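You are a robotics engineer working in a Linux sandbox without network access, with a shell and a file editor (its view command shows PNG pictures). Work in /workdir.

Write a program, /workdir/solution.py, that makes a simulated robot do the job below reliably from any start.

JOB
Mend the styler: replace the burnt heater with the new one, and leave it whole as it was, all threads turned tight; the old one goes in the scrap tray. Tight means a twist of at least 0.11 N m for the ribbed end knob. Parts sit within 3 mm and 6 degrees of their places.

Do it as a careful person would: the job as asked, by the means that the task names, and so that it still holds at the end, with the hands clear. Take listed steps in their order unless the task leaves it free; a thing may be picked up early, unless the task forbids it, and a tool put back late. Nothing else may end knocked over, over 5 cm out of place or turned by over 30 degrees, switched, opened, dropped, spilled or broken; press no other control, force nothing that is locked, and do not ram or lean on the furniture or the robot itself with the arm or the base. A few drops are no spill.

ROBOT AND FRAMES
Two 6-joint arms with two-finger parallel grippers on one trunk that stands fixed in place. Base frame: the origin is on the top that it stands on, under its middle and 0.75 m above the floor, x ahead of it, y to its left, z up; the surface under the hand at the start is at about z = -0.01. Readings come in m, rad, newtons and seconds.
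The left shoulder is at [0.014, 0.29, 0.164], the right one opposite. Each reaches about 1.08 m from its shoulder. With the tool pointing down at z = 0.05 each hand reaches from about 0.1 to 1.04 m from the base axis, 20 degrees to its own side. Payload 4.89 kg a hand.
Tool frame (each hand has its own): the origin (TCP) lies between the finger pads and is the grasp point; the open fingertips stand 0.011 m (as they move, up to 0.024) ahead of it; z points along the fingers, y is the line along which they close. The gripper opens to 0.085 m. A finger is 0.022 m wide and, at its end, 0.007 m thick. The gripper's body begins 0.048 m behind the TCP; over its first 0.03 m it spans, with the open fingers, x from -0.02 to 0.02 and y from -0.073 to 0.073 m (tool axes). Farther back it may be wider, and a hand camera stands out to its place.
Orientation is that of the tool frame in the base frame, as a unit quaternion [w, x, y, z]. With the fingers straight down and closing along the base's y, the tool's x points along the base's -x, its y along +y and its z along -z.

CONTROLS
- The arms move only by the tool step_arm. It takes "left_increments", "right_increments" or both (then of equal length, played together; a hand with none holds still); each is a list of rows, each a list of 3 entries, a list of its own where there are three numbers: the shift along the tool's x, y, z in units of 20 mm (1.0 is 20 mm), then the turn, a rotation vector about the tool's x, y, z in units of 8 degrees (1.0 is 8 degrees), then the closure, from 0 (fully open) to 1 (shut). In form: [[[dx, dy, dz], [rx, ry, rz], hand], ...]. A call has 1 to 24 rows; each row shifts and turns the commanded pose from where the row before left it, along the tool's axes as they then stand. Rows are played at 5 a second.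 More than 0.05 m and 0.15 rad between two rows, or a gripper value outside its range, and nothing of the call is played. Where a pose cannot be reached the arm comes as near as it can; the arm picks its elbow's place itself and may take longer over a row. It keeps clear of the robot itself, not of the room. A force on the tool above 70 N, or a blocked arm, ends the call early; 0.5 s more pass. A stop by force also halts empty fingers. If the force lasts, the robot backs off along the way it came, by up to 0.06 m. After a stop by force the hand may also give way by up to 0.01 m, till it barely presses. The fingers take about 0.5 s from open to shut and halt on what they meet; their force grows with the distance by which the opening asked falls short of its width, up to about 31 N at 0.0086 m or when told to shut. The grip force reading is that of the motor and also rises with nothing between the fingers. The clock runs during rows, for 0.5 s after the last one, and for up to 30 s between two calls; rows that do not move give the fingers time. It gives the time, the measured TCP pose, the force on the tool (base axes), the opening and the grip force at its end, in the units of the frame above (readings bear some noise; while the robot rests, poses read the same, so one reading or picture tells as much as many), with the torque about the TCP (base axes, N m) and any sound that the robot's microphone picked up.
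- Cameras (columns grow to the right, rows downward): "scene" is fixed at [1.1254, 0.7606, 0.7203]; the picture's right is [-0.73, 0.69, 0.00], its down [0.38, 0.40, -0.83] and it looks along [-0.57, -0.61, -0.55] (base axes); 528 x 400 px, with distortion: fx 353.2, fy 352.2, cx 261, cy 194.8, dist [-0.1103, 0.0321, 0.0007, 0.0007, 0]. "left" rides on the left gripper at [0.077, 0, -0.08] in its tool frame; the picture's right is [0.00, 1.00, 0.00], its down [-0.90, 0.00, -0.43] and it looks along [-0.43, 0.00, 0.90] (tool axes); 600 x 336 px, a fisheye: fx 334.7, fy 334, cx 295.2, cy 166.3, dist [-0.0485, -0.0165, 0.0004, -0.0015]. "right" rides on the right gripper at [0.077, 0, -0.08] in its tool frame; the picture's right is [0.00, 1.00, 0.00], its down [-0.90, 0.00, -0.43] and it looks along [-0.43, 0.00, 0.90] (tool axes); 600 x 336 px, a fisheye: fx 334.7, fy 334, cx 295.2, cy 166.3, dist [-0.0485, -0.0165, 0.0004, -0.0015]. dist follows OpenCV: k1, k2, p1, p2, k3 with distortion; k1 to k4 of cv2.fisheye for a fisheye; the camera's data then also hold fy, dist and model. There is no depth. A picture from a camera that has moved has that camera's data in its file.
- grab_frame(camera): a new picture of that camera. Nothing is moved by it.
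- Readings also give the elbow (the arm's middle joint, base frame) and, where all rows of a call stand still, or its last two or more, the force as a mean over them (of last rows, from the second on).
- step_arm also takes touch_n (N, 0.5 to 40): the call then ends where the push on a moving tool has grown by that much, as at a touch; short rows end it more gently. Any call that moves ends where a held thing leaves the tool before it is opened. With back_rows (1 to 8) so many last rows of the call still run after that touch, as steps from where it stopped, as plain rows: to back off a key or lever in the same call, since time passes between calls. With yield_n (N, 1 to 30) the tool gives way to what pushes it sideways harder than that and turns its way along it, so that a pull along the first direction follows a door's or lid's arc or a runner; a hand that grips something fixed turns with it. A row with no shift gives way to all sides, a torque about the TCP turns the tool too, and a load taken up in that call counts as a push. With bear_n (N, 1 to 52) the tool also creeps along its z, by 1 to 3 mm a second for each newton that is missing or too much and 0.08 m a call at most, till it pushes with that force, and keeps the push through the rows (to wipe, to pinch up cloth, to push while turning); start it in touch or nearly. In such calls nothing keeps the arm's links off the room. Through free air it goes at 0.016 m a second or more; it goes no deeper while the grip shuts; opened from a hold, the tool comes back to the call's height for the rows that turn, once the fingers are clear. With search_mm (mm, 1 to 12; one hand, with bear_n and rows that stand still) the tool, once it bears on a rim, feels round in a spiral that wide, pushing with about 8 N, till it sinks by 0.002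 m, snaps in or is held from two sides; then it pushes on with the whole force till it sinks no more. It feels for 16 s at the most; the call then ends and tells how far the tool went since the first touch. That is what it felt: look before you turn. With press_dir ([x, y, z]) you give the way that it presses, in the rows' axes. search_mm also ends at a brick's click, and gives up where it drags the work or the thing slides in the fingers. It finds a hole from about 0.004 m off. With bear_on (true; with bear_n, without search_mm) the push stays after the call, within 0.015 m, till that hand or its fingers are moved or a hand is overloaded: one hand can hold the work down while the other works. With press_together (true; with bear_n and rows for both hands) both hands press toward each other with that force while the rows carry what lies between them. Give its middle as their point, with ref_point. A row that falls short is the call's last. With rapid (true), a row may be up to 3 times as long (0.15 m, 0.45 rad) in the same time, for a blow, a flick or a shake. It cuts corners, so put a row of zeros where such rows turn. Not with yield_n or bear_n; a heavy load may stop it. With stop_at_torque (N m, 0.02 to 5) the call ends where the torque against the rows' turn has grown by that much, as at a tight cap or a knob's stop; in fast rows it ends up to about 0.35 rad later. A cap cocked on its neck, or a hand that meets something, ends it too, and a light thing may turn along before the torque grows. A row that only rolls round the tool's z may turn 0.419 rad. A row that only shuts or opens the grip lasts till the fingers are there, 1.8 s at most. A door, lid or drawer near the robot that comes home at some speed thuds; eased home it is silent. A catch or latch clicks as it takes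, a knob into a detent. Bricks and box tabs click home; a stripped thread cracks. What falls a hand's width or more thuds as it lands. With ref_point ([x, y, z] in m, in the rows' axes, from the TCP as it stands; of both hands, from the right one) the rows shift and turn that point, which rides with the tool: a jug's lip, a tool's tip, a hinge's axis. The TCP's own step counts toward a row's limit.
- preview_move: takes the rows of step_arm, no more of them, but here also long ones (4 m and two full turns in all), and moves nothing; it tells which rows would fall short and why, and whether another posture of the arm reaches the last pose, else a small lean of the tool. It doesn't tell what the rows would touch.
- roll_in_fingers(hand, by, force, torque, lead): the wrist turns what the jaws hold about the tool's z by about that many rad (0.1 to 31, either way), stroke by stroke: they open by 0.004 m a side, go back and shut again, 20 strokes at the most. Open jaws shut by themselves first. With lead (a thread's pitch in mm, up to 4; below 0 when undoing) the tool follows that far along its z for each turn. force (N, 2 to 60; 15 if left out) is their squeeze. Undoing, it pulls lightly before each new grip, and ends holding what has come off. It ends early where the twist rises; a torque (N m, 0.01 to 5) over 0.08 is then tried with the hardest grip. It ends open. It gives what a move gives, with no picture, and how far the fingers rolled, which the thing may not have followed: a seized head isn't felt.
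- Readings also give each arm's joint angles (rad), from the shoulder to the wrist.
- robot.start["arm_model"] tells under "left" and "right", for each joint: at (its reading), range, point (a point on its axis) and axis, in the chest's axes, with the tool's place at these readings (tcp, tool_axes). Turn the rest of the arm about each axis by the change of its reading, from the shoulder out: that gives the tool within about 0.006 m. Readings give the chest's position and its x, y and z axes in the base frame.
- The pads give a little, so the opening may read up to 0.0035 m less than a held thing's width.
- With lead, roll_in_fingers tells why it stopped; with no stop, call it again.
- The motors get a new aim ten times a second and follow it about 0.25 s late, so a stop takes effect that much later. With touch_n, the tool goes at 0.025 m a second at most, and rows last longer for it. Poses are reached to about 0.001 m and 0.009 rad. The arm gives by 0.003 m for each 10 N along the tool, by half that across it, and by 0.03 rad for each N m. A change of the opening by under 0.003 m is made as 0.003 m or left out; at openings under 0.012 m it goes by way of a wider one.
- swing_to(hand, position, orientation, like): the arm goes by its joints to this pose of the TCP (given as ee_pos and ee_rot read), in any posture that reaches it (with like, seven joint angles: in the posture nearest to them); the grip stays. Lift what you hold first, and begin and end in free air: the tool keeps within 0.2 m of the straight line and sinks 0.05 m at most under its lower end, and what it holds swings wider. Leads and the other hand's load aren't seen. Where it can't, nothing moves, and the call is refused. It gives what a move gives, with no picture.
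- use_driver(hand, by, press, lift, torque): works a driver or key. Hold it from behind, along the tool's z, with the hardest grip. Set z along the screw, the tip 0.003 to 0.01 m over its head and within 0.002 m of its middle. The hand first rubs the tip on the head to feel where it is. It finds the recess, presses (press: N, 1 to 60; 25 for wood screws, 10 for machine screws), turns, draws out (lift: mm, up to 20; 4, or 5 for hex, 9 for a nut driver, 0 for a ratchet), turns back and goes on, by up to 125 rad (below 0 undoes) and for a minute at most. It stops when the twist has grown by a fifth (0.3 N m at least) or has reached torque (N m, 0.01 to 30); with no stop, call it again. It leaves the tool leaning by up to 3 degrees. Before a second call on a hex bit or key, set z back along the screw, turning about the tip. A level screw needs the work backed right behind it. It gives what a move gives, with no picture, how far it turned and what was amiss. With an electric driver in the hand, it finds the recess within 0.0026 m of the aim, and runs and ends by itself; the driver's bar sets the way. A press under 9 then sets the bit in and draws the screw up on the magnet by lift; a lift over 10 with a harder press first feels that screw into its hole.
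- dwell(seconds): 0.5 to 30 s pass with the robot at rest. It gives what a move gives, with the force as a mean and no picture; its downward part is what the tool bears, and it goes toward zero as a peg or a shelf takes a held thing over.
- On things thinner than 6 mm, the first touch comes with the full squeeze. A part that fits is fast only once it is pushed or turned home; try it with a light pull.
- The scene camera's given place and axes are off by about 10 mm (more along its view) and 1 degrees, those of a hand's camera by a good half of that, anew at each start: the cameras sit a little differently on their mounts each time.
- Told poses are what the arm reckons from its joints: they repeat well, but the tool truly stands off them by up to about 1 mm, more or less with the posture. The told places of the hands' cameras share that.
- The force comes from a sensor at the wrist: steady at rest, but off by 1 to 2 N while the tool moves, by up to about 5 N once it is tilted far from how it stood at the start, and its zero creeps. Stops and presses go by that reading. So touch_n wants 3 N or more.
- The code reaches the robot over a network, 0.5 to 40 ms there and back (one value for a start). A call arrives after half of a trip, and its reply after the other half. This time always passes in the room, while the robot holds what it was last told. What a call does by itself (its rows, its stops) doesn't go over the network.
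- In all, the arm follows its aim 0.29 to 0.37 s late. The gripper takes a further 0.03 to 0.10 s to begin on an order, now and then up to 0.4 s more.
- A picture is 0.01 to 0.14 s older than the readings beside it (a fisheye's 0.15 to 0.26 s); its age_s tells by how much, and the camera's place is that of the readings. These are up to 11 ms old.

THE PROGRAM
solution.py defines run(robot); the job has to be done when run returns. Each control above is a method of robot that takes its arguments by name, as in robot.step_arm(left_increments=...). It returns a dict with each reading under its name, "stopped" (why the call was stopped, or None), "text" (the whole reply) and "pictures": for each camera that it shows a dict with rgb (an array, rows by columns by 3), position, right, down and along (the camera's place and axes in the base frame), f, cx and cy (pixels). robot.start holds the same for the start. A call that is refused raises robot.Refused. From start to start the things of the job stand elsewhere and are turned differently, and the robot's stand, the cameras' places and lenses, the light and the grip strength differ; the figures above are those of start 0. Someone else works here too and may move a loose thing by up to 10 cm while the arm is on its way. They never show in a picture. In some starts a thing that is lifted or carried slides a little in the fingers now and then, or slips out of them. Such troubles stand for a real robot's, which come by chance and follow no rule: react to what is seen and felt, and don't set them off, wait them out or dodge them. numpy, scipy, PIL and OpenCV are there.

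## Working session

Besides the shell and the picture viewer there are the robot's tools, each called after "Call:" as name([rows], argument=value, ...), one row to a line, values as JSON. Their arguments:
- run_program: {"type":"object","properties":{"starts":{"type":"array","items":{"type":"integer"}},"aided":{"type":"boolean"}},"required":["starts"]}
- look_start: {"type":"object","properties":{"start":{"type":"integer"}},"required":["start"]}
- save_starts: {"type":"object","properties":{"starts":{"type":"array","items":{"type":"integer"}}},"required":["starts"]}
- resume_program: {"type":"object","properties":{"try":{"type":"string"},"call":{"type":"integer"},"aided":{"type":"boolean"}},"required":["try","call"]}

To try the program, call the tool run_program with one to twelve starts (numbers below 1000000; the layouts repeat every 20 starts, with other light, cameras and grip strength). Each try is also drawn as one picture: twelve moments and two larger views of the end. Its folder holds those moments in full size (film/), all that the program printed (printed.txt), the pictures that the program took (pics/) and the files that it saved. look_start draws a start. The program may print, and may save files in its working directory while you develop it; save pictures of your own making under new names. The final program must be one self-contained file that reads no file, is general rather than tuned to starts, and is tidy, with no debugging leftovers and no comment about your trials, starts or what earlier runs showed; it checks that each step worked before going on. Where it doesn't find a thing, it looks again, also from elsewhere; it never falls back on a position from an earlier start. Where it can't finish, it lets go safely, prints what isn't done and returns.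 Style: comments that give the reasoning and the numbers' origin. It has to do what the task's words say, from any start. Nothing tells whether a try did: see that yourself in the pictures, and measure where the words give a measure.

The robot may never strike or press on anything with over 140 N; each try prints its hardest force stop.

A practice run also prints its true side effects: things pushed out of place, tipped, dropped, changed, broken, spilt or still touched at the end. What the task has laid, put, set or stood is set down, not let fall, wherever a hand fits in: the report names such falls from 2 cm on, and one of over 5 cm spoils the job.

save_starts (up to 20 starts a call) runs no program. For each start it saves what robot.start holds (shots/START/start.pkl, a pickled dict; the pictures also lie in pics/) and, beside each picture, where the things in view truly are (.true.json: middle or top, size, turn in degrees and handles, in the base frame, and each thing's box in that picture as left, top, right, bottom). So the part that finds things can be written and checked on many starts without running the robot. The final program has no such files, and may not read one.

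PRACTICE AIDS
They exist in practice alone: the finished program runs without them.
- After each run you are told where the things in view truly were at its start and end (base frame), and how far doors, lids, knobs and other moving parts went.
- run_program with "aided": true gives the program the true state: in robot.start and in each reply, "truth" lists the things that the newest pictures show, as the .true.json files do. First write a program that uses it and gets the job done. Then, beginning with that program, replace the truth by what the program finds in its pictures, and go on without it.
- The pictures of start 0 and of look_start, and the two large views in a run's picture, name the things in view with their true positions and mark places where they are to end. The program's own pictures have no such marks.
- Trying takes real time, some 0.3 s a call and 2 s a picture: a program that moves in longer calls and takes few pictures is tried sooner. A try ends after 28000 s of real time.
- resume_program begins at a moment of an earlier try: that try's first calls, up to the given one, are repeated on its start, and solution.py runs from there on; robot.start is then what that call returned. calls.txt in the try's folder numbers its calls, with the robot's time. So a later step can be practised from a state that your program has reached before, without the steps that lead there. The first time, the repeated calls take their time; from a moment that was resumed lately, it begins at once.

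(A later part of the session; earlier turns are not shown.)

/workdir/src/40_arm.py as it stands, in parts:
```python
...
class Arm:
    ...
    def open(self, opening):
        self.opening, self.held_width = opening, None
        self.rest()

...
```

```bash
cd /workdir && sed -n 900,1437p solution.py
```

```text
        bench.loose.pop(part, None)
        self.arm.open(FULL_OPENING)
        for along, across, yaw in STATIONS * np.array([1, self.arm.mirror, self.arm.mirror]):
            self.travel(self.via(posed(bench.middle + bench.axes @ [along, across, 0.3], yaw), 0))
            for score, centre, axis in distinct(bench.sightings(self.arm.look(), part))[:3]:
                if score > GLIMPSED and self.inspect(part, centre, least):
                    return True
        return False

    def orient(self, part):
        """Tells a loose part's top from its foot, by a slanting look at its end or its side. Tells
        whether there was room for that."""
        centre, axis = self.bench.loose[part]
        by_end = part in (KNOB, SHIELD)
        if stands(axis):
            view = self.look_at(centre, 0.16, lean=0.2 if by_end else 0.5, without=part)
        else:
            yaws = bearing(axis) + (0 if by_end else np.pi / 2) + grid((0, np.pi), (-0.4, 0, 0.4)).sum(1)
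            view = self.look_at(centre, 0.16, yaws, 0.4 if by_end else -0.1, without=part)
        if not view:
            return False
        found = self.refind(view, part)
        if not found:
            raise Mishap(f"the {part.name} is not to be seen from the side")
        self.bench.loose[part] = centre, axis if runs_to_top(view, part, *found) else -axis
        return True

    def refind(self, view, part):
        """The middle and axis of a loose part in a new view, if it still is about as it was."""
        centre, axis = self.bench.loose[part]
        nearby = [fit[1:] for fit in self.bench.fits(view, part, view.pixel(centre))]
        poses = [settled([view], part, centre, axis)]
        poses += [(middle, way * np.sign(way @ axis)) for middle, way in nearby if abs(way @ axis) > 0.9]
        scores = [likeness(view, part, *pose) * colour_fit(view, part, *pose) for pose in poses]
        return poses[np.argmax(scores)] if max(scores) > GLIMPSED else None

    def pick(self, part, grasp, opening):
        """Takes a loose part. `grasp(middle, axis)` gives the pose for that; it is worked out anew
        after a last look from right above, since the part may have been moved meanwhile."""
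        self.arm.opening = opening
        found = self.bench.loose[part]
        self.travel(raised(grasp(*found), HOVER))
        if self.arm is self.near:   # the other camera's mount has not been measured
            found = self.refind(self.arm.look(), part)
        if not found:
            raise Mishap(f"the {part.name} is no longer there")
        self.close_on(part, grasp(*found))
        self.hold(part, *found)
        self.arm.move(raised(self.arm.aim, 0.04), stride=0.015)

    def close_on(self, part, pose):
        """Lowers the open fingers round a part, ready to stop at a touch, and grips it."""
        self.arm.move(raised(pose, self.arm.aim[2] - pose[2]))
        if self.arm.feel(pose) and self.arm.aim[2] > pose[2] + 0.003 and self.arm.feel(pose):
            if self.arm.aim[2] > pose[2] + 0.003:
                raise Mishap(f"the fingers came down on something near the {part.name}")
        self.arm.grip(part)

    def take_upright(self, part, yaw):
        """Takes a standing part by its top, at a yaw near the given one. Tells whether it could."""
        centre = self.bench.loose[part][0]
        yaws = np.r_[yaw, self.arm.neutral_yaw(centre) + YAWS]
        order = self.ranked(top_grasp(part, centre, yaws), 0.003 * abs(yaws - yaw), part.opening, part)
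        if len(order):
            self.pick(part, lambda centre, _: top_grasp(part, centre, yaws[order[0]]), part.opening)
        return len(order) > 0

    def carrying(self, part, held, spots, yaw, slant):
        """Poses that rest a part, held at (middle, axis) in the tool frame, on these spots. Its
        slant is 0 standing, and a quarter turn lying with its foot towards the bearing `yaw`."""
        height = part.length / 2 * abs(np.cos(slant)) + part.girth * abs(np.sin(slant))
        return placing(held[0], spots + np.multiply.outer(height, UP), yaw, lean_for(held[1], slant))

    def rests(self, part, held, slant, yaws, shun=(), slack=0.0):
        """Poses that set a part down on the mat between the robot and the styler, the best first:
        0.11 m from the other things leaves room for the open hand. By `slack` the hand may meet the
        mat before the part does."""
        bench = self.bench
        steps = [np.arange(-half + 0.04, half - 0.035, 0.02) for half in bench.half]
        spots = bench.middle + grid(*steps, [0]) @ bench.axes.T
        spots = spots[apart(spots, self.near.base) < apart(bench.styler, self.near.base) - 0.01]
        others = [centre for other, (centre, _) in bench.loose.items() if other is not part] + list(shun)
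        room = np.min([apart(spots, bench.styler) - 0.03] + [apart(spots, other) for other in others], axis=0)
        costs = np.maximum(0.11 - room, 0) + 0.02 * apart(spots, bench.styler)
        index, yaw = grid(np.argsort(costs)[:60], yaws).T
        index = index.astype(int)
        poses = self.carrying(part, held, spots[index], yaw, np.full(len(yaw), slant))
        costs = costs[index] + 0.002 * abs(yaw - self.arm.aim[5])
        return poses[self.ranked(raised(poses, slack), costs, part.opening, part)]

    def lower(self, pose):
        """Lowers the part from above this pose until it rests, and lets it go."""
        self.arm.move(raised(pose, 0.02))
        for _ in range(3):      # a touch that comes too soon may be no more than the sensor's noise
            if not self.arm.feel(raised(pose, -0.008)) or self.arm.aim[2] < pose[2] + 0.003:
                break
        self.let_go()
        self.arm.move(raised(self.arm.aim, HOVER), stride=0.02)

    def set_down(self, slant=0.0, yaws=None):
        """Sets the held part down on a spot of the mat that is seen to be free."""
        part, shun = self.part, []
        yaws = np.r_[self.arm.aim[5], self.arm.neutral_yaw(self.bench.styler) + YAWS] if yaws is None else yaws
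        for _ in range(4):
            # A part never sits in the fingers quite as planned, hence the slack.
            poses = self.rests(part, (self.centre, self.axis), slant, yaws, shun, slack=0.003)
            if not len(poses):
                break
            spot = at_height(poses[0, :3] + tool_axes(poses[0]) @ self.centre, self.bench.styler[2])
            self.travel(raised(poses[0], 0.09))
            view = self.arm.look()
            if self.axis[2] < -0.9:
                self.check_hold(view)
            # The held part hides some of the mat, so it is masked like the fingers.
            view.cover(cylinder_corners(*self.held(), part.girth + 0.004, part.length + 0.006))
            around = spot + grid(*[np.linspace(-0.03, 0.03, 13)] * 2, [0])
            if view.share("things", around) < 0.08 or len(shun) == 3:
                self.lower(self.carrying(part, (self.centre, self.axis), spot, poses[0, 5], slant))
                lying = abs(np.sin(slant)) > 0.5
                self.bench.loose[part] = self.bench.resting(part, spot, poses[0, 5] if lying else None)
                return
            shun.append(spot)
        raise Trouble(f"there is no room to set the {part.name} down")

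    def middle_grips(self, part, skew):
        """The free ways to take a loose part round its middle, the best first. Each is a grasp as
        pick() wants it, the opening and the hand's lean."""
        centre, axis = self.bench.loose[part]
        sin, cos = abs(np.sin(skew)), np.cos(skew)
        span = min(part.length * sin + 2 * part.girth * cos, (2 * part.girth + 0.023 * sin) / cos)
        opening, width = min(span + 0.022, FULL_OPENING), part.length if sin > cos else 2 * part.girth

        def grasp(centre, axis, yaw, lean, depth, aside):
            """The fingertips reach `depth` beyond the axis, just above the part's middle. Held end to
            end, it may also be taken `aside`, which keeps the fingers off the mat's edge."""
            if stands(axis):
                axis = UP
            else:
                yaw = yaw + wrapped(2 * (bearing(axis) + skew - yaw)) / 2
            target = centre + 0.003 * axis + np.multiply.outer(aside, np.cross(axis, UP))
            return placing(np.multiply.outer(fingertip(width) - depth, UP), target, yaw, lean)

        neutral = self.arm.neutral_yaw(centre)
        yaws = neutral + YAWS if stands(axis) else wrapped(bearing(axis) + skew + np.array([0, np.pi]), neutral)
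        options = grid(yaws, LEANS, (0.015, 0.011, 0.007, 0.0045, 0.003), (0, -0.008, 0.008) if sin > cos else [0])
        poses = grasp(centre, axis, *options.T)
        order = self.ranked(poses, abs(options) @ [0, 0.004, -0.3, 0.3], opening, part)
        order = order[(self.clearance(poses, width, part) > 0)[order]]
        if stands(axis):    # any yaw gives the same hold, so the best one will do
            order = order[np.sort(np.unique(options[order, 1:], axis=0, return_index=True)[1])]
        return [(lambda centre, axis, k=k: grasp(centre, axis, *options[k]), opening, options[k, 1]) for k in order]

    def turn_over(self, part):
        """One move towards having a part stand, top up, where the hand gets at it from above. A
        lying part is taken with the hand leaning one way and set down with it leaning the other;
        one that stands on its head is laid down like that first. Where neither can be done, the
        part is only brought to a free spot, as it is. Tells whether the hand got at it."""
        centre, axis = self.bench.loose[part]
        slants = [0.0] if not stands(axis) else [np.pi / 2, -np.pi / 2] if axis[2] < 0 else []
        plans = [(0.0, slant) for slant in slants] + [(skew, None) for skew in SKEWS[:1 if stands(axis) else None]]
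        yaws = self.arm.neutral_yaw(self.bench.styler) + YAWS
        for skew, wanted in plans:
            for grasp, opening, lean in self.middle_grips(part, skew):
                pose = grasp(centre, axis)
                held = (centre - pose[:3]) @ tool_axes(pose), axis @ tool_axes(pose)
                slant = lean + slant_in_hand(held[1]) if wanted is None else wanted
                if abs(lean_for(held[1], slant)) < STEEPEST and len(self.rests(part, held, slant, yaws)):
                    self.pick(part, grasp, opening)
                    self.set_down(slant, yaws)
                    return True
        return False

    def shift(self, part):
        """Makes that move with whichever arm can."""
        for arm in (self.near, self.far):
            self.use(arm)
            if self.turn_over(part):
                return
        raise Trouble(f"neither hand can get at the {part.name}")

    def recover(self):
        """Clears the hand upwards after a mishap. A part that it still holds is set down."""
        if self.part and self.arm.read("width") > 2 * self.part.radius - 0.004:
            self.arm.move(self.via(self.arm.aim, self.bench.styler[2] + 0.27), stride=0.02)
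            self.set_down(np.pi / 2 * np.round(slant_in_hand(self.axis) / (np.pi / 2)))
        else:
            self.part = None
            self.arm.open(min(self.arm.read("width") + 0.025, FULL_OPENING))
            self.arm.move(self.via(self.arm.aim, min(self.arm.aim[2] + 0.07, 0.28)), stride=0.02)


# ---------------------------------------------------------------------------------------------
# The job
# ---------------------------------------------------------------------------------------------

TIGHT = 0.22        # twice the 0.11 N m asked for, as the twist relaxes by about a third
COVERED = 0.025     # a heater covers a tenth of the tray's floor, and may be mostly hidden by its wall
TRIES = 8


class Repair(Hand):
    def __init__(self, robot):
        super().__init__(robot)
        self.lifted = set()     # the parts that the hand has drawn off the rod
        self.tried = set()      # the parts that it has begun to put on
        self.sound = set()      # the loose parts that are known to stand top up

    def find_styler(self):
        """Looks down from several places until the mat, the tray and the styler have shown. Gives
        the views and the knob's middle. The leaflet has red on it too, but only the knob stands
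        over the mat with the dark barrel and the red handle plumb under it."""
        self.far.move(self.far.parked)
        level = TABLE_Z + MAT_THICKNESS
        handle, barrel = (np.linspace(low, high, 6)[:, None] * UP for low, high in ((0.06, 0.085), (0.125, 0.15)))
        views = []
        for x, y in ((0.45, -0.05), (0.62, -0.05), (0.55, 0.1), (0.55, -0.22), (0.72, -0.12), (0.3, -0.1)):
            self.arm.move(posed(np.array([x, y * self.arm.mirror, 0.36])))
            views.append(self.arm.look())
            mat = rectangle(views, "green", level)
            if len(views) < 2 or not mat or not rectangle(views, "yellow", level):
                continue
            for view in views[::-1]:
                for patch in blobs(view.colours["red"], 100):
                    knob = view.on_level(patch.mean(0), level + STYLER_TOP - KNOB.length / 2)
                    foot = at_height(knob, level)
                    if (all(abs((foot - mat[0]) @ mat[1])[:2] < mat[2])
                            and view.share("red", foot + handle) > 0.5 > view.share("red", foot + barrel)):
                        return views, knob
        raise Trouble("the styler and the tray are not to be seen")

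    def survey(self):
        """Finds the styler and the bench round it. The camera's mount is only known to some 6 mm and
        a degree, so it is fitted together with the knob's place, from views all round the knob."""
        overviews, knob = self.find_styler()
        if apart(knob, self.far.base) < apart(knob, self.near.base) - 0.02:
            self.arm, self.near, self.far = self.far, self.far, self.near
            overviews, knob = self.find_styler()
        neutral = self.arm.neutral_yaw(knob)
        views, middles = [], []
        for yaw, lean, distance, aside in ((-0.4, 0, 0.19, 0), (-0.4, 0.65, 0.15, 0), (-2.1, 0, 0.14, 0),
                                           (-0.4, 0, 0.15, -0.05), (-0.4, 0, 0.15, 0.05), (1.1, 0, 0.14, 0),
                                           (2.6, 0, 0.14, 0), (2.6, -0.5, 0.16, 0), (-0.4, 0, 0.13, 0)):
            pose = placing(CAMERA + distance * SIGHT + [0, aside, 0], knob + 0.011 * UP, neutral + yaw, lean)
            self.arm.move(self.via(pose, 0))
            view = self.arm.look()
            patches = [patch.mean(0) for patch in blobs(view.colours["red"], 400)]
            middle = min(patches, key=lambda patch: np.linalg.norm(patch - view.pixel(knob)), default=None)
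            if middle is not None and np.linalg.norm(middle - view.pixel(knob)) < 70:
                views.append(view)
                middles.append(middle)
        if len(views) < 6:
            raise Trouble("the end knob is not to be seen from close by")

        def pose(x, view):
            view.remount(x[:6])
            return x[6:], UP

        def misses(x):
            pixels = [view.pixel(pose(x, view)[0]) for view in views]
            return np.r_[np.ravel(pixels) - np.ravel(middles), (x - guess) / spread]

        guess, spread = np.r_[np.zeros(6), knob], np.repeat([0.006, 0.012, 0.02], 3)
        x = least_squares(misses, guess, x_scale=spread, loss="soft_l1").x
        x = fit_outline(views, KNOB, pose, x, spread)
        scores = [likeness(view, KNOB, *pose(x, view)) for view in views]
        if np.mean(scores) < 0.4:
            raise Trouble("the views of the end knob do not agree")
        self.arm.mount = x[:6]
        for view in overviews:
            view.remount(self.arm.mount)
        self.bench = Bench(overviews, x[6:] - (STYLER_TOP - KNOB.length / 2) * UP)

    def attempts(self, step, *arguments):
        """Repeats a step until it tells that its aim is met, clearing the hand after each mishap."""
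        upset = False
        for _ in range(TRIES):
            try:
                if upset:
                    self.recover()
                upset = False
                if step(*arguments):
                    return
            except Mishap as mishap:
                print(f"Trying again: {mishap}.")
                self.sound.discard(self.part)
                upset = True
        raise Trouble(f"{TRIES} tries were not enough")

    def stand_up(self, part):
        """Finds a loose part and tells whether it stands top up; if not, it is turned."""
        self.use(self.near)
        if not (self.locate(part) or self.locate(part, GLIMPSED)):
            raise Trouble(f"the {part.name} is not to be found")
        centre, axis = self.bench.loose[part]
        if stands(axis) and (part in self.sound or part is OLD_HEATER):     # for scrap, either end will do
            self.bench.loose[part] = centre, UP
        elif part is OLD_HEATER or not self.orient(part) or self.bench.loose[part][1][2] < 0.8:
            self.sound.discard(part)
            self.shift(part)
            return False
        self.sound.add(part)
        return True

    def fetch(self, part):
        """Tells whether the hand has got the part by its top."""
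        if self.stand_up(part) and not self.take_upright(part, 0.0):
            self.shift(part)
        return self.part is part

    def on_rod(self, part, lift=0.0):
        """The middle of a mounted part that is `lift` above its seat."""
        return self.bench.styler + (part.seat + lift + part.length / 2) * UP

    def over_rod(self, part, yaw, lift=0.0):
        """The pose that holds it there."""
        return top_grasp(part, self.on_rod(part, lift), yaw)

    def draw_off(self, part):
        """Lifts the held part until its foot is 30 mm over the rod's tip, which is more than it can
        slide and still be held."""
        self.arm.move(self.over_rod(part, self.arm.aim[5], ROD_TIP + 0.03 - part.seat), stride=0.015)

    def height_on_rod(self, part):
        """Looks how far above its seat a part is on the rod; None if it is not on it."""
        self.arm.opening = max(self.arm.opening, part.opening)
        yaw = self.arm.aim[5] if apart(self.arm.aim, self.bench.styler) < 0.01 else 0.0
        pose = posed(self.bench.styler + (ROD_TIP + 0.06) * UP, yaw)
        self.arm.move(pose) if apart(self.arm.aim, pose) < 0.01 else self.travel(pose)
        seated = self.on_rod(part)
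        centre, _, score = along_axis(self.arm.look(), part, seated, UP, -0.004, 0.035)
        return centre[2] - seated[2] if score > GLIMPSED else None

    def whereabouts(self, part):
        """Finds a part that has left the fingers. Gives its height above its seat if it is on the
        rod, and None if it is on the bench."""
        lift = self.height_on_rod(part)
        if lift is not None or (part is OLD_HEATER and self.look_into_tray() > COVERED) or self.locate(part):
            return lift
        # It may hang askew on the rod. Two loose pinches at right angles set it upright.
        for yaw in (np.pi / 2, 0.0):
            pose = posed(self.bench.styler + (ROD_TIP + fingertip(2 * part.radius)) * UP, yaw)
            self.travel(raised(pose, HOVER))
            self.arm.feel(pose)
            self.arm.open(2 * part.radius + 0.003)
            self.arm.open(FULL_OPENING)
            self.arm.move(raised(pose, HOVER))
        lift = self.height_on_rod(part)
        if lift is None and not self.locate(part, GLIMPSED):
            raise Trouble(f"the {part.name} is not to be found")
        return lift

    def unscrew(self):
        """Undoes the gripped knob, a stroke of nearly a full turn at a time. It is off the thread
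        when it lifts alone: on it, the whole styler comes along, with its weight of 2.6 N."""
        arm, neutral, risen = self.arm, self.arm.neutral_yaw(self.bench.styler), 0.0
        rise, pull = 2 * WRIST_RANGE / (2 * np.pi) * PITCH, 0.004
        for stroke in range(1, 2 * THREAD_TURNS + 3):
            arm.open(KNOB.opening)
            arm.roll(arm.aim[5] - neutral + WRIST_RANGE)
            unloaded = arm.weight() if stroke > THREAD_TURNS else None
            arm.move(self.over_rod(KNOB, neutral - WRIST_RANGE, risen))
            arm.grip(KNOB)
            arm.roll(-2 * WRIST_RANGE, -rise)
            risen = min(risen + rise, THREAD_TURNS * PITCH)
            if unloaded is not None:
                arm.move(raised(arm.aim, pull))
                weight = arm.weight() - unloaded
                if weight < 1.2:
                    self.hold(KNOB, self.on_rod(KNOB, risen + pull), UP)
                    return
                arm.move(raised(arm.aim, -pull))
        raise Trouble("the end knob does not come off")

    def take_off(self, part):
        """Takes a part off the rod and sets it down, on the mat or in the tray."""
        lift = self.whereabouts(part) if part in self.lifted else self.height_on_rod(part)
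        if lift is None and part in self.lifted:
            return True
        self.arm.opening = part.opening
        if part is KNOB:
            self.arm.move(self.over_rod(part, self.arm.aim[5]), stride=0.015)
            self.unscrew()
        else:
            lift = lift if lift and lift > 0.004 else 0.0   # less than that is the picture's error
            self.close_on(part, self.over_rod(part, 0.0, lift))
            self.hold(part, self.on_rod(part, lift), UP)
        self.lifted.add(part)
        self.draw_off(part)
        if part is OLD_HEATER:
            self.lay_in_tray()
        else:
            self.arm.roll(self.arm.aim[5])
            self.set_down()
            self.sound.add(part)
        return True

    def lay_in_tray(self):
        """The tray is beyond the reach of the upright hand. Leaning out also has the heater nearly
        lying when its foot touches the floor."""
        for _ in range(3):
            self.check_hold(self.arm.look())
            floor = self.bench.tray + TRAY_FLOOR * UP
            yaws = bearing(floor - self.arm.base) + np.linspace(-0.6, 0.6, 13)
            yaw, slant = grid(yaws, np.radians([30, 36, 42, 48, 54])).T
            poses = self.carrying(OLD_HEATER, (self.centre, self.axis), floor, yaw, slant)
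            order = self.ranked(poses, -0.005 * slant, OLD_HEATER.opening)
            if not len(order):
                break
            self.travel(raised(poses[order[0]], TRAY[2] + 0.015))
            view = self.arm.look()
            view.cover(cylinder_corners(*self.held(), OLD_HEATER.radius + 0.004, OLD_HEATER.length + 0.024))
            if view.share("yellow", self.bench.tray_floor()) > 0.9:
                self.lower(poses[order[0]])
                return
            self.look_into_tray()
        raise Trouble("the hand cannot get at the scrap tray")

    def look_into_tray(self):
        """Finds the tray anew, and gives the share of its floor that something dark covers."""
        view = self.look_at(self.bench.tray, 0.3, lean=0.2)
        if view is None:
            raise Trouble("the scrap tray is not to be seen")
        self.bench.find_tray([view])
        return view.share("dark", self.bench.tray_floor())

    def scrap(self):
        """Sees that the burnt heater lies in the tray."""
        self.arm.opening = FULL_OPENING
        if self.look_into_tray() > COVERED:
            return True
        self.attempts(self.fetch, OLD_HEATER)
        self.lay_in_tray()
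        return False

    def thread_on(self, part, lift=0.0):
        """Lowers the held part over the rod until it rests `lift` above its seat."""
        arm, yaw = self.arm, self.arm.aim[5] if part in (BARREL, SHIELD) else 0.0

        def with_foot_at(height):
            return self.carrying(part, (self.centre, self.axis), self.bench.styler + height * UP, yaw, 0.0)

        self.travel(with_foot_at(ROD_TIP + 0.04))
        self.check_hold(self.arm.look())
        arm.move(with_foot_at(ROD_TIP + 0.005))
        for _ in range(4):
            arm.feel(with_foot_at(part.seat + lift - 0.005))
            self.check_hold(self.arm.look())
            short = arm.pose()[2] - with_foot_at(part.seat + lift)[2]
            if short < 0.003:
                return
            arm.rest(3, bear_n=6, search_mm=4)
        raise Mishap(f"the {part.name} does not go down the rod")

    def put_on(self, part):
        """Puts a part on the rod, and tells whether it is seen to sit on its seat."""
        lift = self.whereabouts(part) if part in self.tried else None
        if lift is not None and lift < 0.0025:
            return True
        self.tried.add(part)
        if lift is None:
            self.attempts(self.fetch, part)
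        else:
            self.close_on(part, self.over_rod(part, self.arm.aim[5], lift))
            self.hold(part, self.on_rod(part, lift), UP)
            self.draw_off(part)
        self.thread_on(part)
        self.let_go()
        return False

    def screw_on(self):
        """Puts the knob on the rod unless it is there, and turns it tight."""
        arm, neutral = self.arm, self.arm.neutral_yaw(self.bench.styler)
        lift = self.whereabouts(KNOB) if KNOB in self.tried else None
        self.tried.add(KNOB)
        if lift is None:
            lift = THREAD_TURNS * PITCH
            self.attempts(self.fetch, KNOB)
            self.thread_on(KNOB, lift)
            self.let_go()
        for _ in range(2 * THREAD_TURNS + 2):
            arm.open(KNOB.opening)
            arm.roll(arm.aim[5] - neutral - WRIST_RANGE)
            arm.move(self.over_rod(KNOB, neutral + WRIST_RANGE, max(lift, 0)))
            arm.grip(KNOB)
            # A stop comes a row or two late, so the last turn is made slowly. Strokes end short of
            # the wrist's range, which leaves room for the final twist.
            angle = 2 * WRIST_RANGE - 0.4
            advance = np.clip(lift, 0, angle / (2 * np.pi) * PITCH)
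            lift -= advance
            if arm.roll(angle, advance, 0.15 if lift < 0.0005 else 0.3, stop_at_torque=0.08) and self.tighten():
                break
        else:
            raise Mishap("the end knob does not come tight")
        arm.open(KNOB.opening)
        lift = self.height_on_rod(KNOB)
        if lift is None or lift > 0.002:
            raise Trouble("the end knob is tight, but is not seen on its seat")
        return True

    def tighten(self):
        """Twists the gripped knob in small steps, and tells whether it came tight."""
        for _ in range(12):
            self.arm.roll(0.04)
            if self.arm.read("ft_torque")[2] > TIGHT:
                self.arm.roll(-0.07)    # the handle has turned by its play in the stand: turn it back
                return True
        return False

    def withdraw(self):
        """Sets down whatever is held and lifts the hand clear of everything."""
        if self.bench:
            self.recover()
            self.travel(posed(self.bench.styler + [-0.2, -0.05 * self.arm.mirror, 0.34]))
        return True


def run(robot):
    repair = Repair(robot)
    steps = [("find the styler", repair.survey),
             ("have the new heater standing ready", repair.attempts, repair.stand_up, NEW_HEATER)]
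    steps += [(f"take the {part.name} off", repair.attempts, repair.take_off, part)
              for part in (KNOB, BARREL, SHIELD, OLD_HEATER)]
    steps += [("lay the burnt heater in the scrap tray", repair.attempts, repair.scrap)]
    steps += [(f"put the {part.name} on", repair.attempts, repair.put_on, part)
              for part in (NEW_HEATER, SHIELD, BARREL)]
    steps += [("screw the end knob tight", repair.attempts, repair.screw_on)]
    try:
        while steps:
            _, step, *arguments = steps[0]
            step(*arguments)
            steps.pop(0)
        print("The styler is mended.")
    except (Trouble, robot.Refused) as trouble:
        print(f"Giving up: {trouble}. Not done: {'; '.join(step[0] for step in steps)}.")
    try:
        repair.attempts(repair.withdraw)
    except (Trouble, robot.Refused) as trouble:
        print(f"The hand could not be withdrawn: {trouble}.")
```

Call:
run_program(starts=[200,201,202,203,204,205,206,207,208,209,210,211], aided=false)

```text
start 200: the program ran to its end; ended at 458 s after 284 calls; force stops 0; side effects: none; picture: runs/022_start200/film.png
truly, at the start (base frame, m): new heater middle [0.646, -0.012, 0.028], turned -33.0 degrees; heat shield middle [0.747, -0.005, 0.133], turned 180.0 degrees; bristle barrel middle [0.747, -0.005, 0.138], turned 180.0 degrees; ribbed end knob middle [0.747, -0.005, 0.184], turned 180.0 degrees; scrap tray top [0.972, 0.0, 0.006], turned 180.0 degrees; styler handle middle [0.747, -0.005, 0.096], turned 180.0 degrees
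truly, at the end (base frame, m): new heater middle [0.747, -0.005, 0.129], turned 2.0 degrees; heat shield middle [0.747, -0.005, 0.133], turned 180.0 degrees; bristle barrel middle [0.747, -0.005, 0.138], turned 179.0 degrees; ribbed end knob middle [0.747, -0.005, 0.184], turned 99.0 degrees; burnt heater middle [0.958, -0.016, 0.015], turned 126.0 degrees; scrap tray top [0.972, 0.0, 0.006], turned 180.0 degrees; styler handle middle [0.747, -0.005, 0.096], turned 179.0 degrees; green work board middle [0.747, -0.06, 0.019], turned 180.0 degrees; styler leaflet middle [0.726, -0.331, 0.123], turned 178.0 degrees
The styler is mended.

start 201: the program ran to its end; ended at 509 s after 325 calls; force stops 0; side effects: none; picture: runs/022_start201/film.png
truly, at the start (base frame, m): new heater middle [0.604, 0.116, -0.001], turned 180.0 degrees; bristle barrel middle [0.747, -0.005, 0.138], turned 180.0 degrees; ribbed end knob middle [0.747, -0.005, 0.184], turned 180.0 degrees; scrap tray top [0.972, 0.0, 0.006], turned 180.0 degrees; styler leaflet middle [0.663, -0.355, 0.123], turned -176.0 degrees
truly, at the end (base frame, m): new heater middle [0.747, -0.006, 0.129], turned 105.0 degrees; bristle barrel middle [0.747, -0.005, 0.138], turned -180.0 degrees; ribbed end knob middle [0.747, -0.005, 0.184], turned 90.0 degrees; burnt heater middle [0.962, -0.011, 0.015], turned -52.0 degrees; scrap tray top [0.972, 0.0, 0.006], turned 180.0 degrees; styler handle middle [0.747, -0.005, 0.096], turned 179.0 degrees; green work board middle [0.747, -0.06, 0.019], turned 180.0 degrees; styler leaflet middle [0.663, -0.355, 0.123], turned -176.0 degrees
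Trying again: the part has left the fingers.
The styler is mended.

start 202: the program ran to its end; ended at 449 s after 283 calls; force stops 0; side effects: none; picture: runs/022_start202/film.png
truly, at the start (base frame, m): new heater middle [0.579, 0.031, 0.028], turned -146.0 degrees; bristle barrel middle [0.747, -0.005, 0.138], turned 180.0 degrees; ribbed end knob middle [0.747, -0.005, 0.184], turned 180.0 degrees; scrap tray top [0.972, 0.0, 0.006], turned 180.0 degrees; styler handle middle [0.747, -0.005, 0.096], turned 180.0 degrees; styler leaflet middle [0.808, -0.339, 0.123], turned -176.0 degrees
truly, at the end (base frame, m): new heater middle [0.747, -0.005, 0.129], turned -148.0 degrees; bristle barrel middle [0.747, -0.004, 0.138], turned -175.0 degrees; ribbed end knob middle [0.747, -0.005, 0.184], turned 97.0 degrees; burnt heater middle [0.96, -0.008, 0.015], turned -57.0 degrees; scrap tray top [0.972, 0.0, 0.006], turned 180.0 degrees; styler handle middle [0.747, -0.005, 0.096], turned 179.0 degrees; green work board middle [0.747, -0.06, 0.019], turned 180.0 degrees
The styler is mended.

start 203: the program ran to its end; ended at 454 s after 295 calls; force stops 0; side effects: none; picture: runs/022_start203/film.png
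truly, at the start (base frame, m): new heater middle [0.717, -0.082, 0.028], turned 129.0 degrees; bristle barrel middle [0.747, -0.005, 0.138], turned 180.0 degrees; ribbed end knob middle [0.747, -0.005, 0.184], turned 180.0 degrees; scrap tray top [0.972, 0.0, 0.006], turned 180.0 degrees; styler leaflet middle [0.701, -0.362, 0.123], turned -175.0 degrees
truly, at the end (base frame, m): new heater middle [0.746, -0.005, 0.129], turned -167.0 degrees; bristle barrel middle [0.746, -0.005, 0.138], turned -179.0 degrees; ribbed end knob middle [0.747, -0.005, 0.184], turned 103.0 degrees; burnt heater middle [0.97, -0.013, 0.015], turned 143.0 degrees; scrap tray top [0.972, 0.0, 0.006], turned 180.0 degrees; styler handle middle [0.747, -0.005, 0.096], turned 179.0 degrees; green work board middle [0.747, -0.06, 0.019], turned 180.0 degrees; styler leaflet middle [0.701, -0.362, 0.123], turned -175.0 degrees
Trying again: the end knob is no longer there.
The styler is mended.

start 204: the program ran to its end; ended at 444 s after 283 calls; force stops 0; side effects: none; picture: runs/022_start204/film.png
truly, at the start (base frame, m): new heater middle [0.541, -0.153, 0.028], turned -32.0 degrees; bristle barrel middle [0.747, -0.105, 0.138], turned -180.0 degrees; ribbed end knob middle [0.747, -0.105, 0.184], turned -180.0 degrees; scrap tray top [0.972, -0.1, 0.006], turned -180.0 degrees
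truly, at the end (base frame, m): new heater middle [0.747, -0.105, 0.129], turned -38.0 degrees; bristle barrel middle [0.747, -0.105, 0.138], turned -180.0 degrees; ribbed end knob middle [0.747, -0.105, 0.184], turned 104.0 degrees; burnt heater middle [0.962, -0.117, 0.015], turned -39.0 degrees; scrap tray top [0.972, -0.1, 0.006], turned -180.0 degrees; styler handle middle [0.747, -0.105, 0.096], turned 179.0 degrees; green work board middle [0.747, -0.16, 0.019], turned -180.0 degrees; styler leaflet middle [0.728, -0.465, 0.123], turned -176.0 degrees
The styler is mended.

start 205: the program ran to its end; ended at 442 s after 288 calls; force stops 0; side effects: none; picture: runs/022_start205/film.png
truly, at the start (base frame, m): new heater middle [0.736, 0.076, 0.028], turned -78.0 degrees; bristle barrel middle [0.747, -0.005, 0.138], turned -180.0 degrees; ribbed end knob middle [0.747, -0.005, 0.184], turned -180.0 degrees; scrap tray top [0.972, 0.0, 0.006], turned -180.0 degrees; styler handle middle [0.747, -0.005, 0.096], turned -180.0 degrees
truly, at the end (base frame, m): new heater middle [0.747, -0.005, 0.129], turned -138.0 degrees; heat shield middle [0.747, -0.005, 0.133], turned 180.0 degrees; bristle barrel middle [0.747, -0.005, 0.138], turned 179.0 degrees; ribbed end knob middle [0.747, -0.005, 0.184], turned 98.0 degrees; burnt heater middle [0.962, -0.013, 0.015], turned -36.0 degrees; scrap tray top [0.972, 0.0, 0.006], turned -180.0 degrees; styler handle middle [0.747, -0.005, 0.096], turned 179.0 degrees; green work board middle [0.747, -0.06, 0.019], turned 180.0 degrees
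The styler is mended.

start 206: the program ran to its end; ended at 487 s after 312 calls; force stops 0; side effects: none; picture: runs/022_start206/film.png
truly, at the start (base frame, m): new heater middle [0.771, -0.084, 0.028], turned -149.0 degrees; bristle barrel middle [0.747, -0.005, 0.138], turned -180.0 degrees; ribbed end knob middle [0.747, -0.005, 0.184], turned -180.0 degrees; scrap tray top [0.972, 0.0, 0.006], turned -180.0 degrees
truly, at the end (base frame, m): new heater middle [0.747, -0.005, 0.129], turned -36.0 degrees; bristle barrel middle [0.747, -0.006, 0.138], turned 179.0 degrees; ribbed end knob middle [0.747, -0.005, 0.184], turned 99.0 degrees; burnt heater middle [0.957, -0.005, 0.015], turned -60.0 degrees; scrap tray top [0.972, 0.0, 0.006], turned 180.0 degrees; styler handle middle [0.747, -0.005, 0.096], turned 179.0 degrees; green work board middle [0.747, -0.06, 0.019], turned 180.0 degrees; styler leaflet middle [0.712, -0.335, 0.123], turned -177.0 degrees
Trying again: the part has left the fingers.
The styler is mended.

start 207: the program ran to its end; ended at 440 s after 285 calls; force stops 0; side effects: none; picture: runs/022_start207/film.png
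truly, at the start (base frame, m): new heater middle [0.559, -0.072, 0.028], turned -178.0 degrees; bristle barrel middle [0.747, -0.005, 0.138], turned 180.0 degrees; ribbed end knob middle [0.747, -0.005, 0.184], turned 180.0 degrees; scrap tray top [0.972, 0.0, 0.006], turned 180.0 degrees; styler leaflet middle [0.716, -0.369, 0.123], turned -176.0 degrees; styler handle middle [0.747, -0.005, 0.096], turned 180.0 degrees
truly, at the end (base frame, m): new heater middle [0.747, -0.006, 0.129], turned 178.0 degrees; bristle barrel middle [0.747, -0.006, 0.138], turned 178.0 degrees; ribbed end knob middle [0.747, -0.005, 0.184], turned 93.0 degrees; burnt heater middle [0.959, -0.015, 0.015], turned -38.0 degrees; scrap tray top [0.972, 0.0, 0.006], turned 180.0 degrees; styler handle middle [0.747, -0.005, 0.096], turned 179.0 degrees; green work board middle [0.747, -0.06, 0.019], turned 180.0 degrees; styler leaflet middle [0.716, -0.369, 0.123], turned -176.0 degrees
The styler is mended.

start 208: the program ran to its end; ended at 430 s after 287 calls; force stops 0; side effects: none; picture: runs/022_start208/film.png
truly, at the start (base frame, m): new heater middle [0.547, 0.007, 0.028], turned 2.0 degrees; heat shield middle [0.747, -0.005, 0.133], turned 180.0 degrees; bristle barrel middle [0.747, -0.005, 0.138], turned 180.0 degrees; ribbed end knob middle [0.747, -0.005, 0.184], turned 180.0 degrees; scrap tray top [0.972, 0.0, 0.006], turned 180.0 degrees; styler leaflet middle [0.697, -0.369, 0.123], turned -173.0 degrees
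truly, at the end (base frame, m): new heater middle [0.747, -0.005, 0.129], turned -1.0 degrees; heat shield middle [0.747, -0.004, 0.133], turned -179.0 degrees; bristle barrel middle [0.747, -0.005, 0.138], turned 179.0 degrees; ribbed end knob middle [0.747, -0.005, 0.184], turned 96.0 degrees; burnt heater middle [0.963, -0.014, 0.015], turned -45.0 degrees; scrap tray top [0.972, 0.0, 0.006], turned 180.0 degrees; styler handle middle [0.747, -0.005, 0.096], turned 179.0 degrees; green work board middle [0.747, -0.06, 0.019], turned 180.0 degrees; styler leaflet middle [0.697, -0.369, 0.123], turned -173.0 degrees
The styler is mended.

start 209: the program ran to its end; ended at 433 s after 285 calls; force stops 0; side effects: none; picture: runs/022_start209/film.png
truly, at the start (base frame, m): new heater middle [0.646, -0.07, 0.028], turned -100.0 degrees; bristle barrel middle [0.747, -0.005, 0.138], turned 180.0 degrees; ribbed end knob middle [0.747, -0.005, 0.184], turned 180.0 degrees; scrap tray top [0.972, 0.0, 0.006], turned 180.0 degrees; styler handle middle [0.747, -0.005, 0.096], turned 180.0 degrees
truly, at the end (base frame, m): new heater middle [0.747, -0.006, 0.129], turned -104.0 degrees; bristle barrel middle [0.747, -0.005, 0.138], turned 179.0 degrees; ribbed end knob middle [0.747, -0.005, 0.184], turned 100.0 degrees; burnt heater middle [0.954, -0.01, 0.015], turned -42.0 degrees; scrap tray top [0.972, 0.0, 0.006], turned 180.0 degrees; styler handle middle [0.747, -0.005, 0.096], turned 179.0 degrees; green work board middle [0.747, -0.06, 0.019], turned 180.0 degrees
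The styler is mended.

start 210: the program ran to its end; ended at 444 s after 282 calls; force stops 0; side effects: none; picture: runs/022_start210/film.png
truly, at the start (base frame, m): new heater middle [0.622, -0.054, 0.028], turned 153.0 degrees; heat shield middle [0.747, -0.005, 0.133], turned 180.0 degrees; bristle barrel middle [0.747, -0.005, 0.138], turned 180.0 degrees; ribbed end knob middle [0.747, -0.005, 0.184], turned 180.0 degrees; scrap tray top [0.972, 0.0, 0.006], turned 180.0 degrees; styler leaflet middle [0.804, -0.339, 0.123], turned -180.0 degrees
truly, at the end (base frame, m): new heater middle [0.747, -0.005, 0.129], turned 149.0 degrees; bristle barrel middle [0.747, -0.005, 0.138], turned 178.0 degrees; ribbed end knob middle [0.747, -0.005, 0.184], turned 96.0 degrees; burnt heater middle [0.959, -0.012, 0.015], turned -52.0 degrees; scrap tray top [0.972, 0.0, 0.006], turned 180.0 degrees; styler handle middle [0.747, -0.005, 0.096], turned 179.0 degrees; green work board middle [0.747, -0.06, 0.019], turned 180.0 degrees
The styler is mended.

start 211: the program ran to its end; ended at 443 s after 282 calls; force stops 0; side effects: none; picture: runs/022_start211/film.png
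truly, at the start (base frame, m): new heater middle [0.639, 0.018, 0.028], turned 52.0 degrees; bristle barrel middle [0.747, -0.005, 0.138], turned 180.0 degrees; ribbed end knob middle [0.747, -0.005, 0.184], turned 180.0 degrees; scrap tray top [0.972, 0.0, 0.006], turned 180.0 degrees
truly, at the end (base frame, m): new heater middle [0.747, -0.005, 0.129], turned 30.0 degrees; bristle barrel middle [0.747, -0.005, 0.138], turned 179.0 degrees; ribbed end knob middle [0.747, -0.005, 0.184], turned 95.0 degrees; burnt heater middle [0.963, -0.015, 0.015], turned -40.0 degrees; scrap tray top [0.972, 0.0, 0.006], turned 180.0 degrees; styler handle middle [0.747, -0.005, 0.096], turned 179.0 degrees; green work board middle [0.747, -0.06, 0.019], turned 180.0 degrees
The styler is mended.
```

View /workdir/runs/022_start201/film.png

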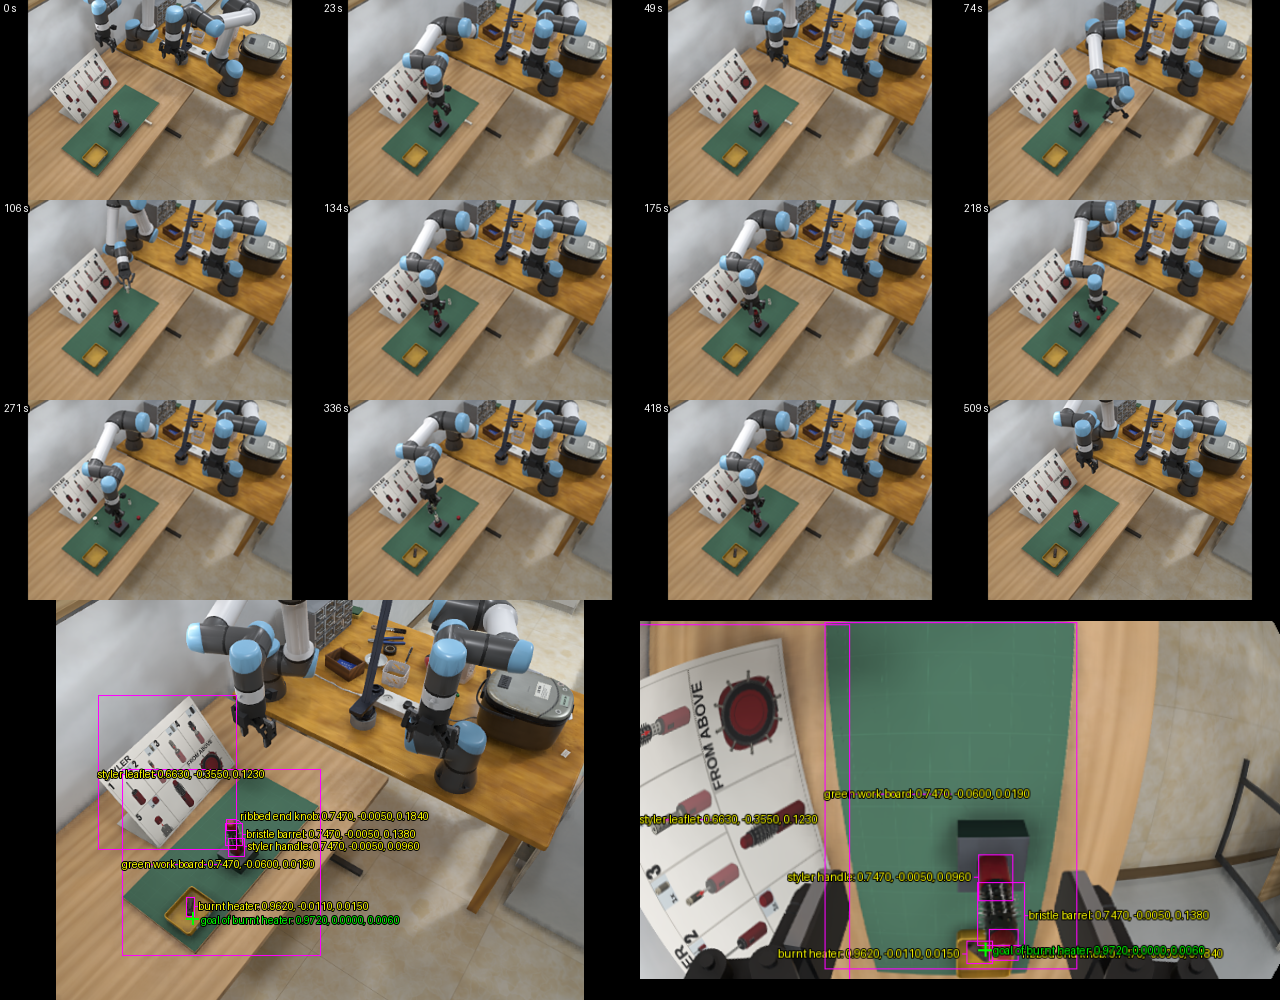

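View /workdir/runs/022_start206/film.png

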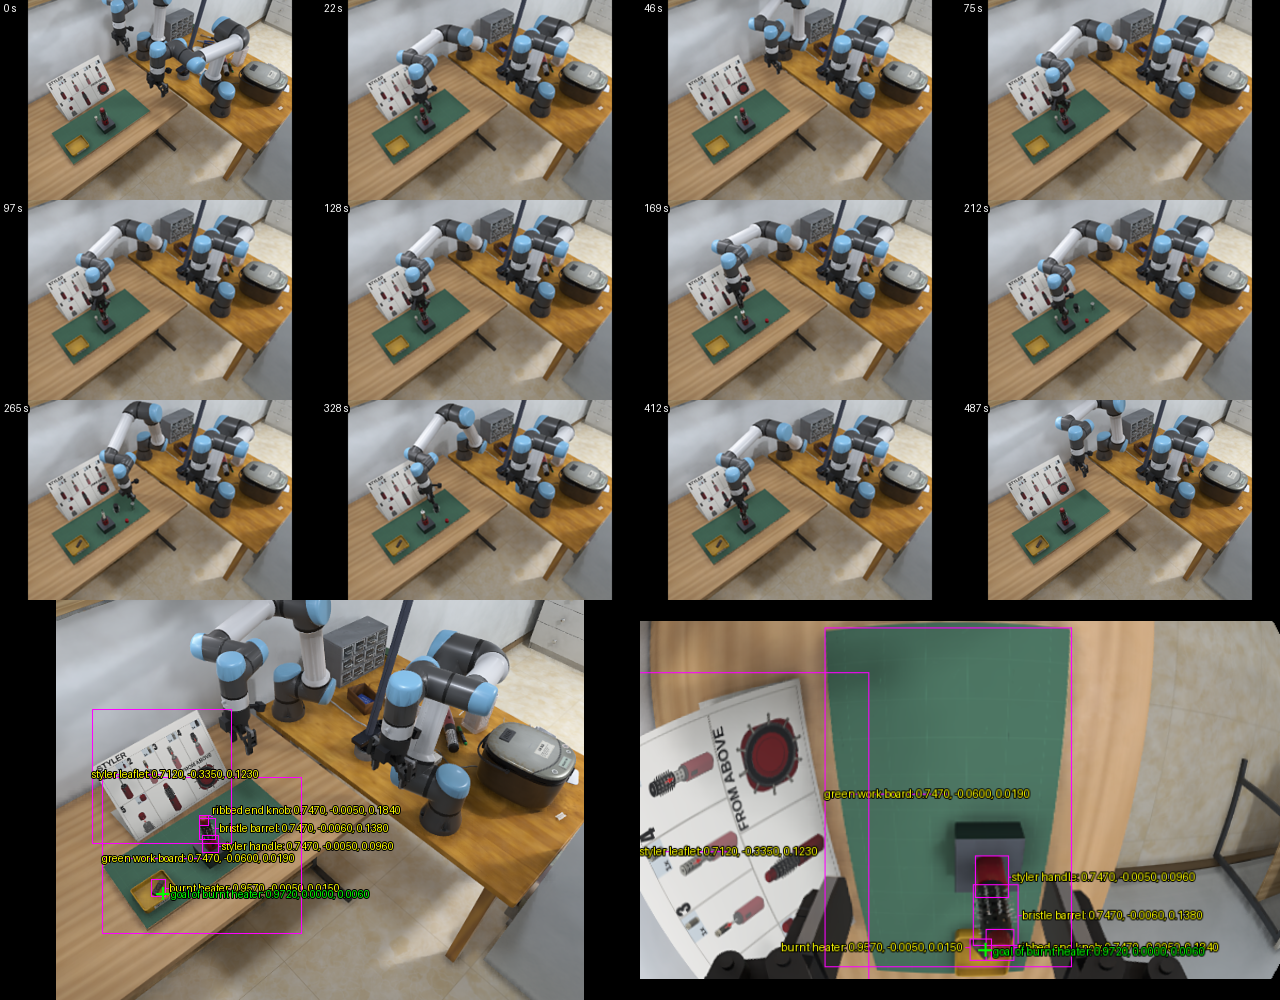

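```bash
cd /workdir && cp solution.py /workdir/dev/final_022.py && ls runs/022_start201 && tail -40 runs/022_start201/calls.txt | cut -c1-260
```

```text
calls.txt
film
film.png
pics
printed.txt
solution.py
286 437.6 s step_arm
287 442.6 s step_arm
288 443.8 s step_arm
289 447.1 s step_arm
290 448.1 s step_arm
291 449.1 s step_arm
292 453.9 s step_arm
293 455.1 s step_arm
294 458.4 s step_arm
295 459.3 s step_arm
296 460.4 s step_arm
297 465.5 s step_arm
298 466.6 s step_arm
299 469.9 s step_arm
300 470.8 s step_arm
301 471.9 s step_arm
302 479.4 s step_arm
303 482.5 s step_arm
304 483.6 s step_arm
305 486.9 s step_arm
306 487.8 s step_arm
307 488.9 s step_arm
308 490.7 s step_arm
309 491.6 s step_arm
310 492.5 s step_arm
311 493.4 s step_arm
312 494.3 s step_arm
313 495.2 s step_arm
314 496.1 s step_arm
315 497.1 s step_arm
316 497.9 s step_arm
317 498.9 s step_arm
318 499.8 s step_arm
319 500.9 s step_arm
320 501.9 s step_arm
321 503.0 s dwell
322 503.0 s grab_frame
323 504.1 s step_arm
324 505.2 s step_arm
325 509.4 s step_arm
```

```bash
cd /workdir && for s in 201 206 203; do echo == $s; cat runs/022_start$s/printed.txt; grep -v "step_arm$\|dwell$\|grab_frame$" runs/022_start$s/calls.txt | head; ls runs/022_start$s/pics | grep png | tr '\n' ' '; echo; done; head -c 900 runs/022_start201/pics/$(ls runs/022_start201/pics | grep json | tail -1)
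```

```text
== 201
Trying again: the part has left the fingers.
The styler is mended.
000_left.png 000_right.png 000_scene.png 004_right.png 008_right.png 011_right.png 015_right.png 019_right.png 023_right.png 026_right.png 030_right.png 033_right.png 037_right.png 042_right.png 047_right.png 051_right.png 054_right.png 058_right.png 070_right.png 074_right.png 077_right.png 081_right.png 091_right.png 099_right.png 103_right.png 108_right.png 160_right.png 168_right.png 177_right.png 185_right.png 194_right.png 201_right.png 208_right.png 211_right.png 219_right.png 222_right.png 225_right.png 233_right.png 237_right.png 242_right.png 245_right.png 248_right.png 256_right.png 260_right.png 264_right.png 267_right.png 270_right.png 278_right.png 282_right.png 287_right.png 290_right.png 293_right.png 300_right.png 305_right.png 365_right.png 
== 206
Trying again: the part has left the fingers.
The styler is mended.
000_left.png 000_right.png 000_scene.png 004_right.png 008_right.png 011_right.png 015_right.png 019_right.png 023_right.png 026_right.png 030_right.png 033_right.png 037_right.png 042_right.png 047_right.png 051_right.png 056_right.png 061_right.png 117_right.png 125_right.png 134_right.png 142_right.png 151_right.png 159_right.png 166_right.png 169_right.png 177_right.png 180_right.png 184_right.png 192_right.png 196_right.png 200_right.png 204_right.png 207_right.png 218_right.png 222_right.png 225_right.png 229_right.png 232_right.png 235_right.png 243_right.png 247_right.png 251_right.png 255_right.png 258_right.png 265_right.png 270_right.png 274_right.png 277_right.png 280_right.png 288_right.png 292_right.png 352_right.png 
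== 203
Trying again: the end knob is no longer there.
The styler is mended.
000_left.png 000_right.png 000_scene.png 004_right.png 008_right.png 011_right.png 015_right.png 019_right.png 023_right.png 026_right.png 030_right.png 033_right.png 037_right.png 042_right.png 047_right.png 051_right.png 055_right.png 059_right.png 115_right.png 123_right.png 133_right.png 141_right.png 150_right.png 158_right.png 165_right.png 168_right.png 176_right.png 179_right.png 182_right.png 190_right.png 195_right.png 199_right.png 202_right.png 205_right.png 213_right.png 218_right.png 222_right.png 225_right.png 228_right.png 236_right.png 240_right.png 245_right.png 248_right.png 251_right.png 256_right.png 259_right.png 263_right.png 270_right.png 274_right.png 335_right.png 
{"position": [0.7942, -0.0662, 0.328], "right": [-0.8032, -0.5957, 0.0017], "down": [-0.5387, 0.7276, 0.4247], "along": [-0.2543, 0.3401, -0.9054], "f": 334.7, "cx": 295.2, "cy": 166.3, "fy": 334.0, "dist": [-0.0485, -0.0165, 0.0004, -0.0015], "model": "fisheye", "age_s": 0.225}
```

```bash
cd /workdir && python - <<'E'
from PIL import Image, ImageDraw
def sheet(s, names, out):
    W,H=400,224
    im=Image.new('RGB',(W*4,H*((len(names)+3)//4)))
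    for k,n in enumerate(names):
        p=Image.open(f'runs/022_start{s}/pics/{n}_right.png').convert('RGB').resize((W,H))
        ImageDraw.Draw(p).text((4,4),f'{s}:{n}',fill=(255,255,0))
        im.paste(p,(W*(k%4),H*(k//4)))
    im.save(out)
sheet(201,['054','058','070','074','077','081','091','099'],'/tmp/s201.png')
sheet(206,['204','207','218','222','225','229','232','235','243','247','251','255','258','265','270','274'],'/tmp/s206.png')
E
```

```text
(no output)
```

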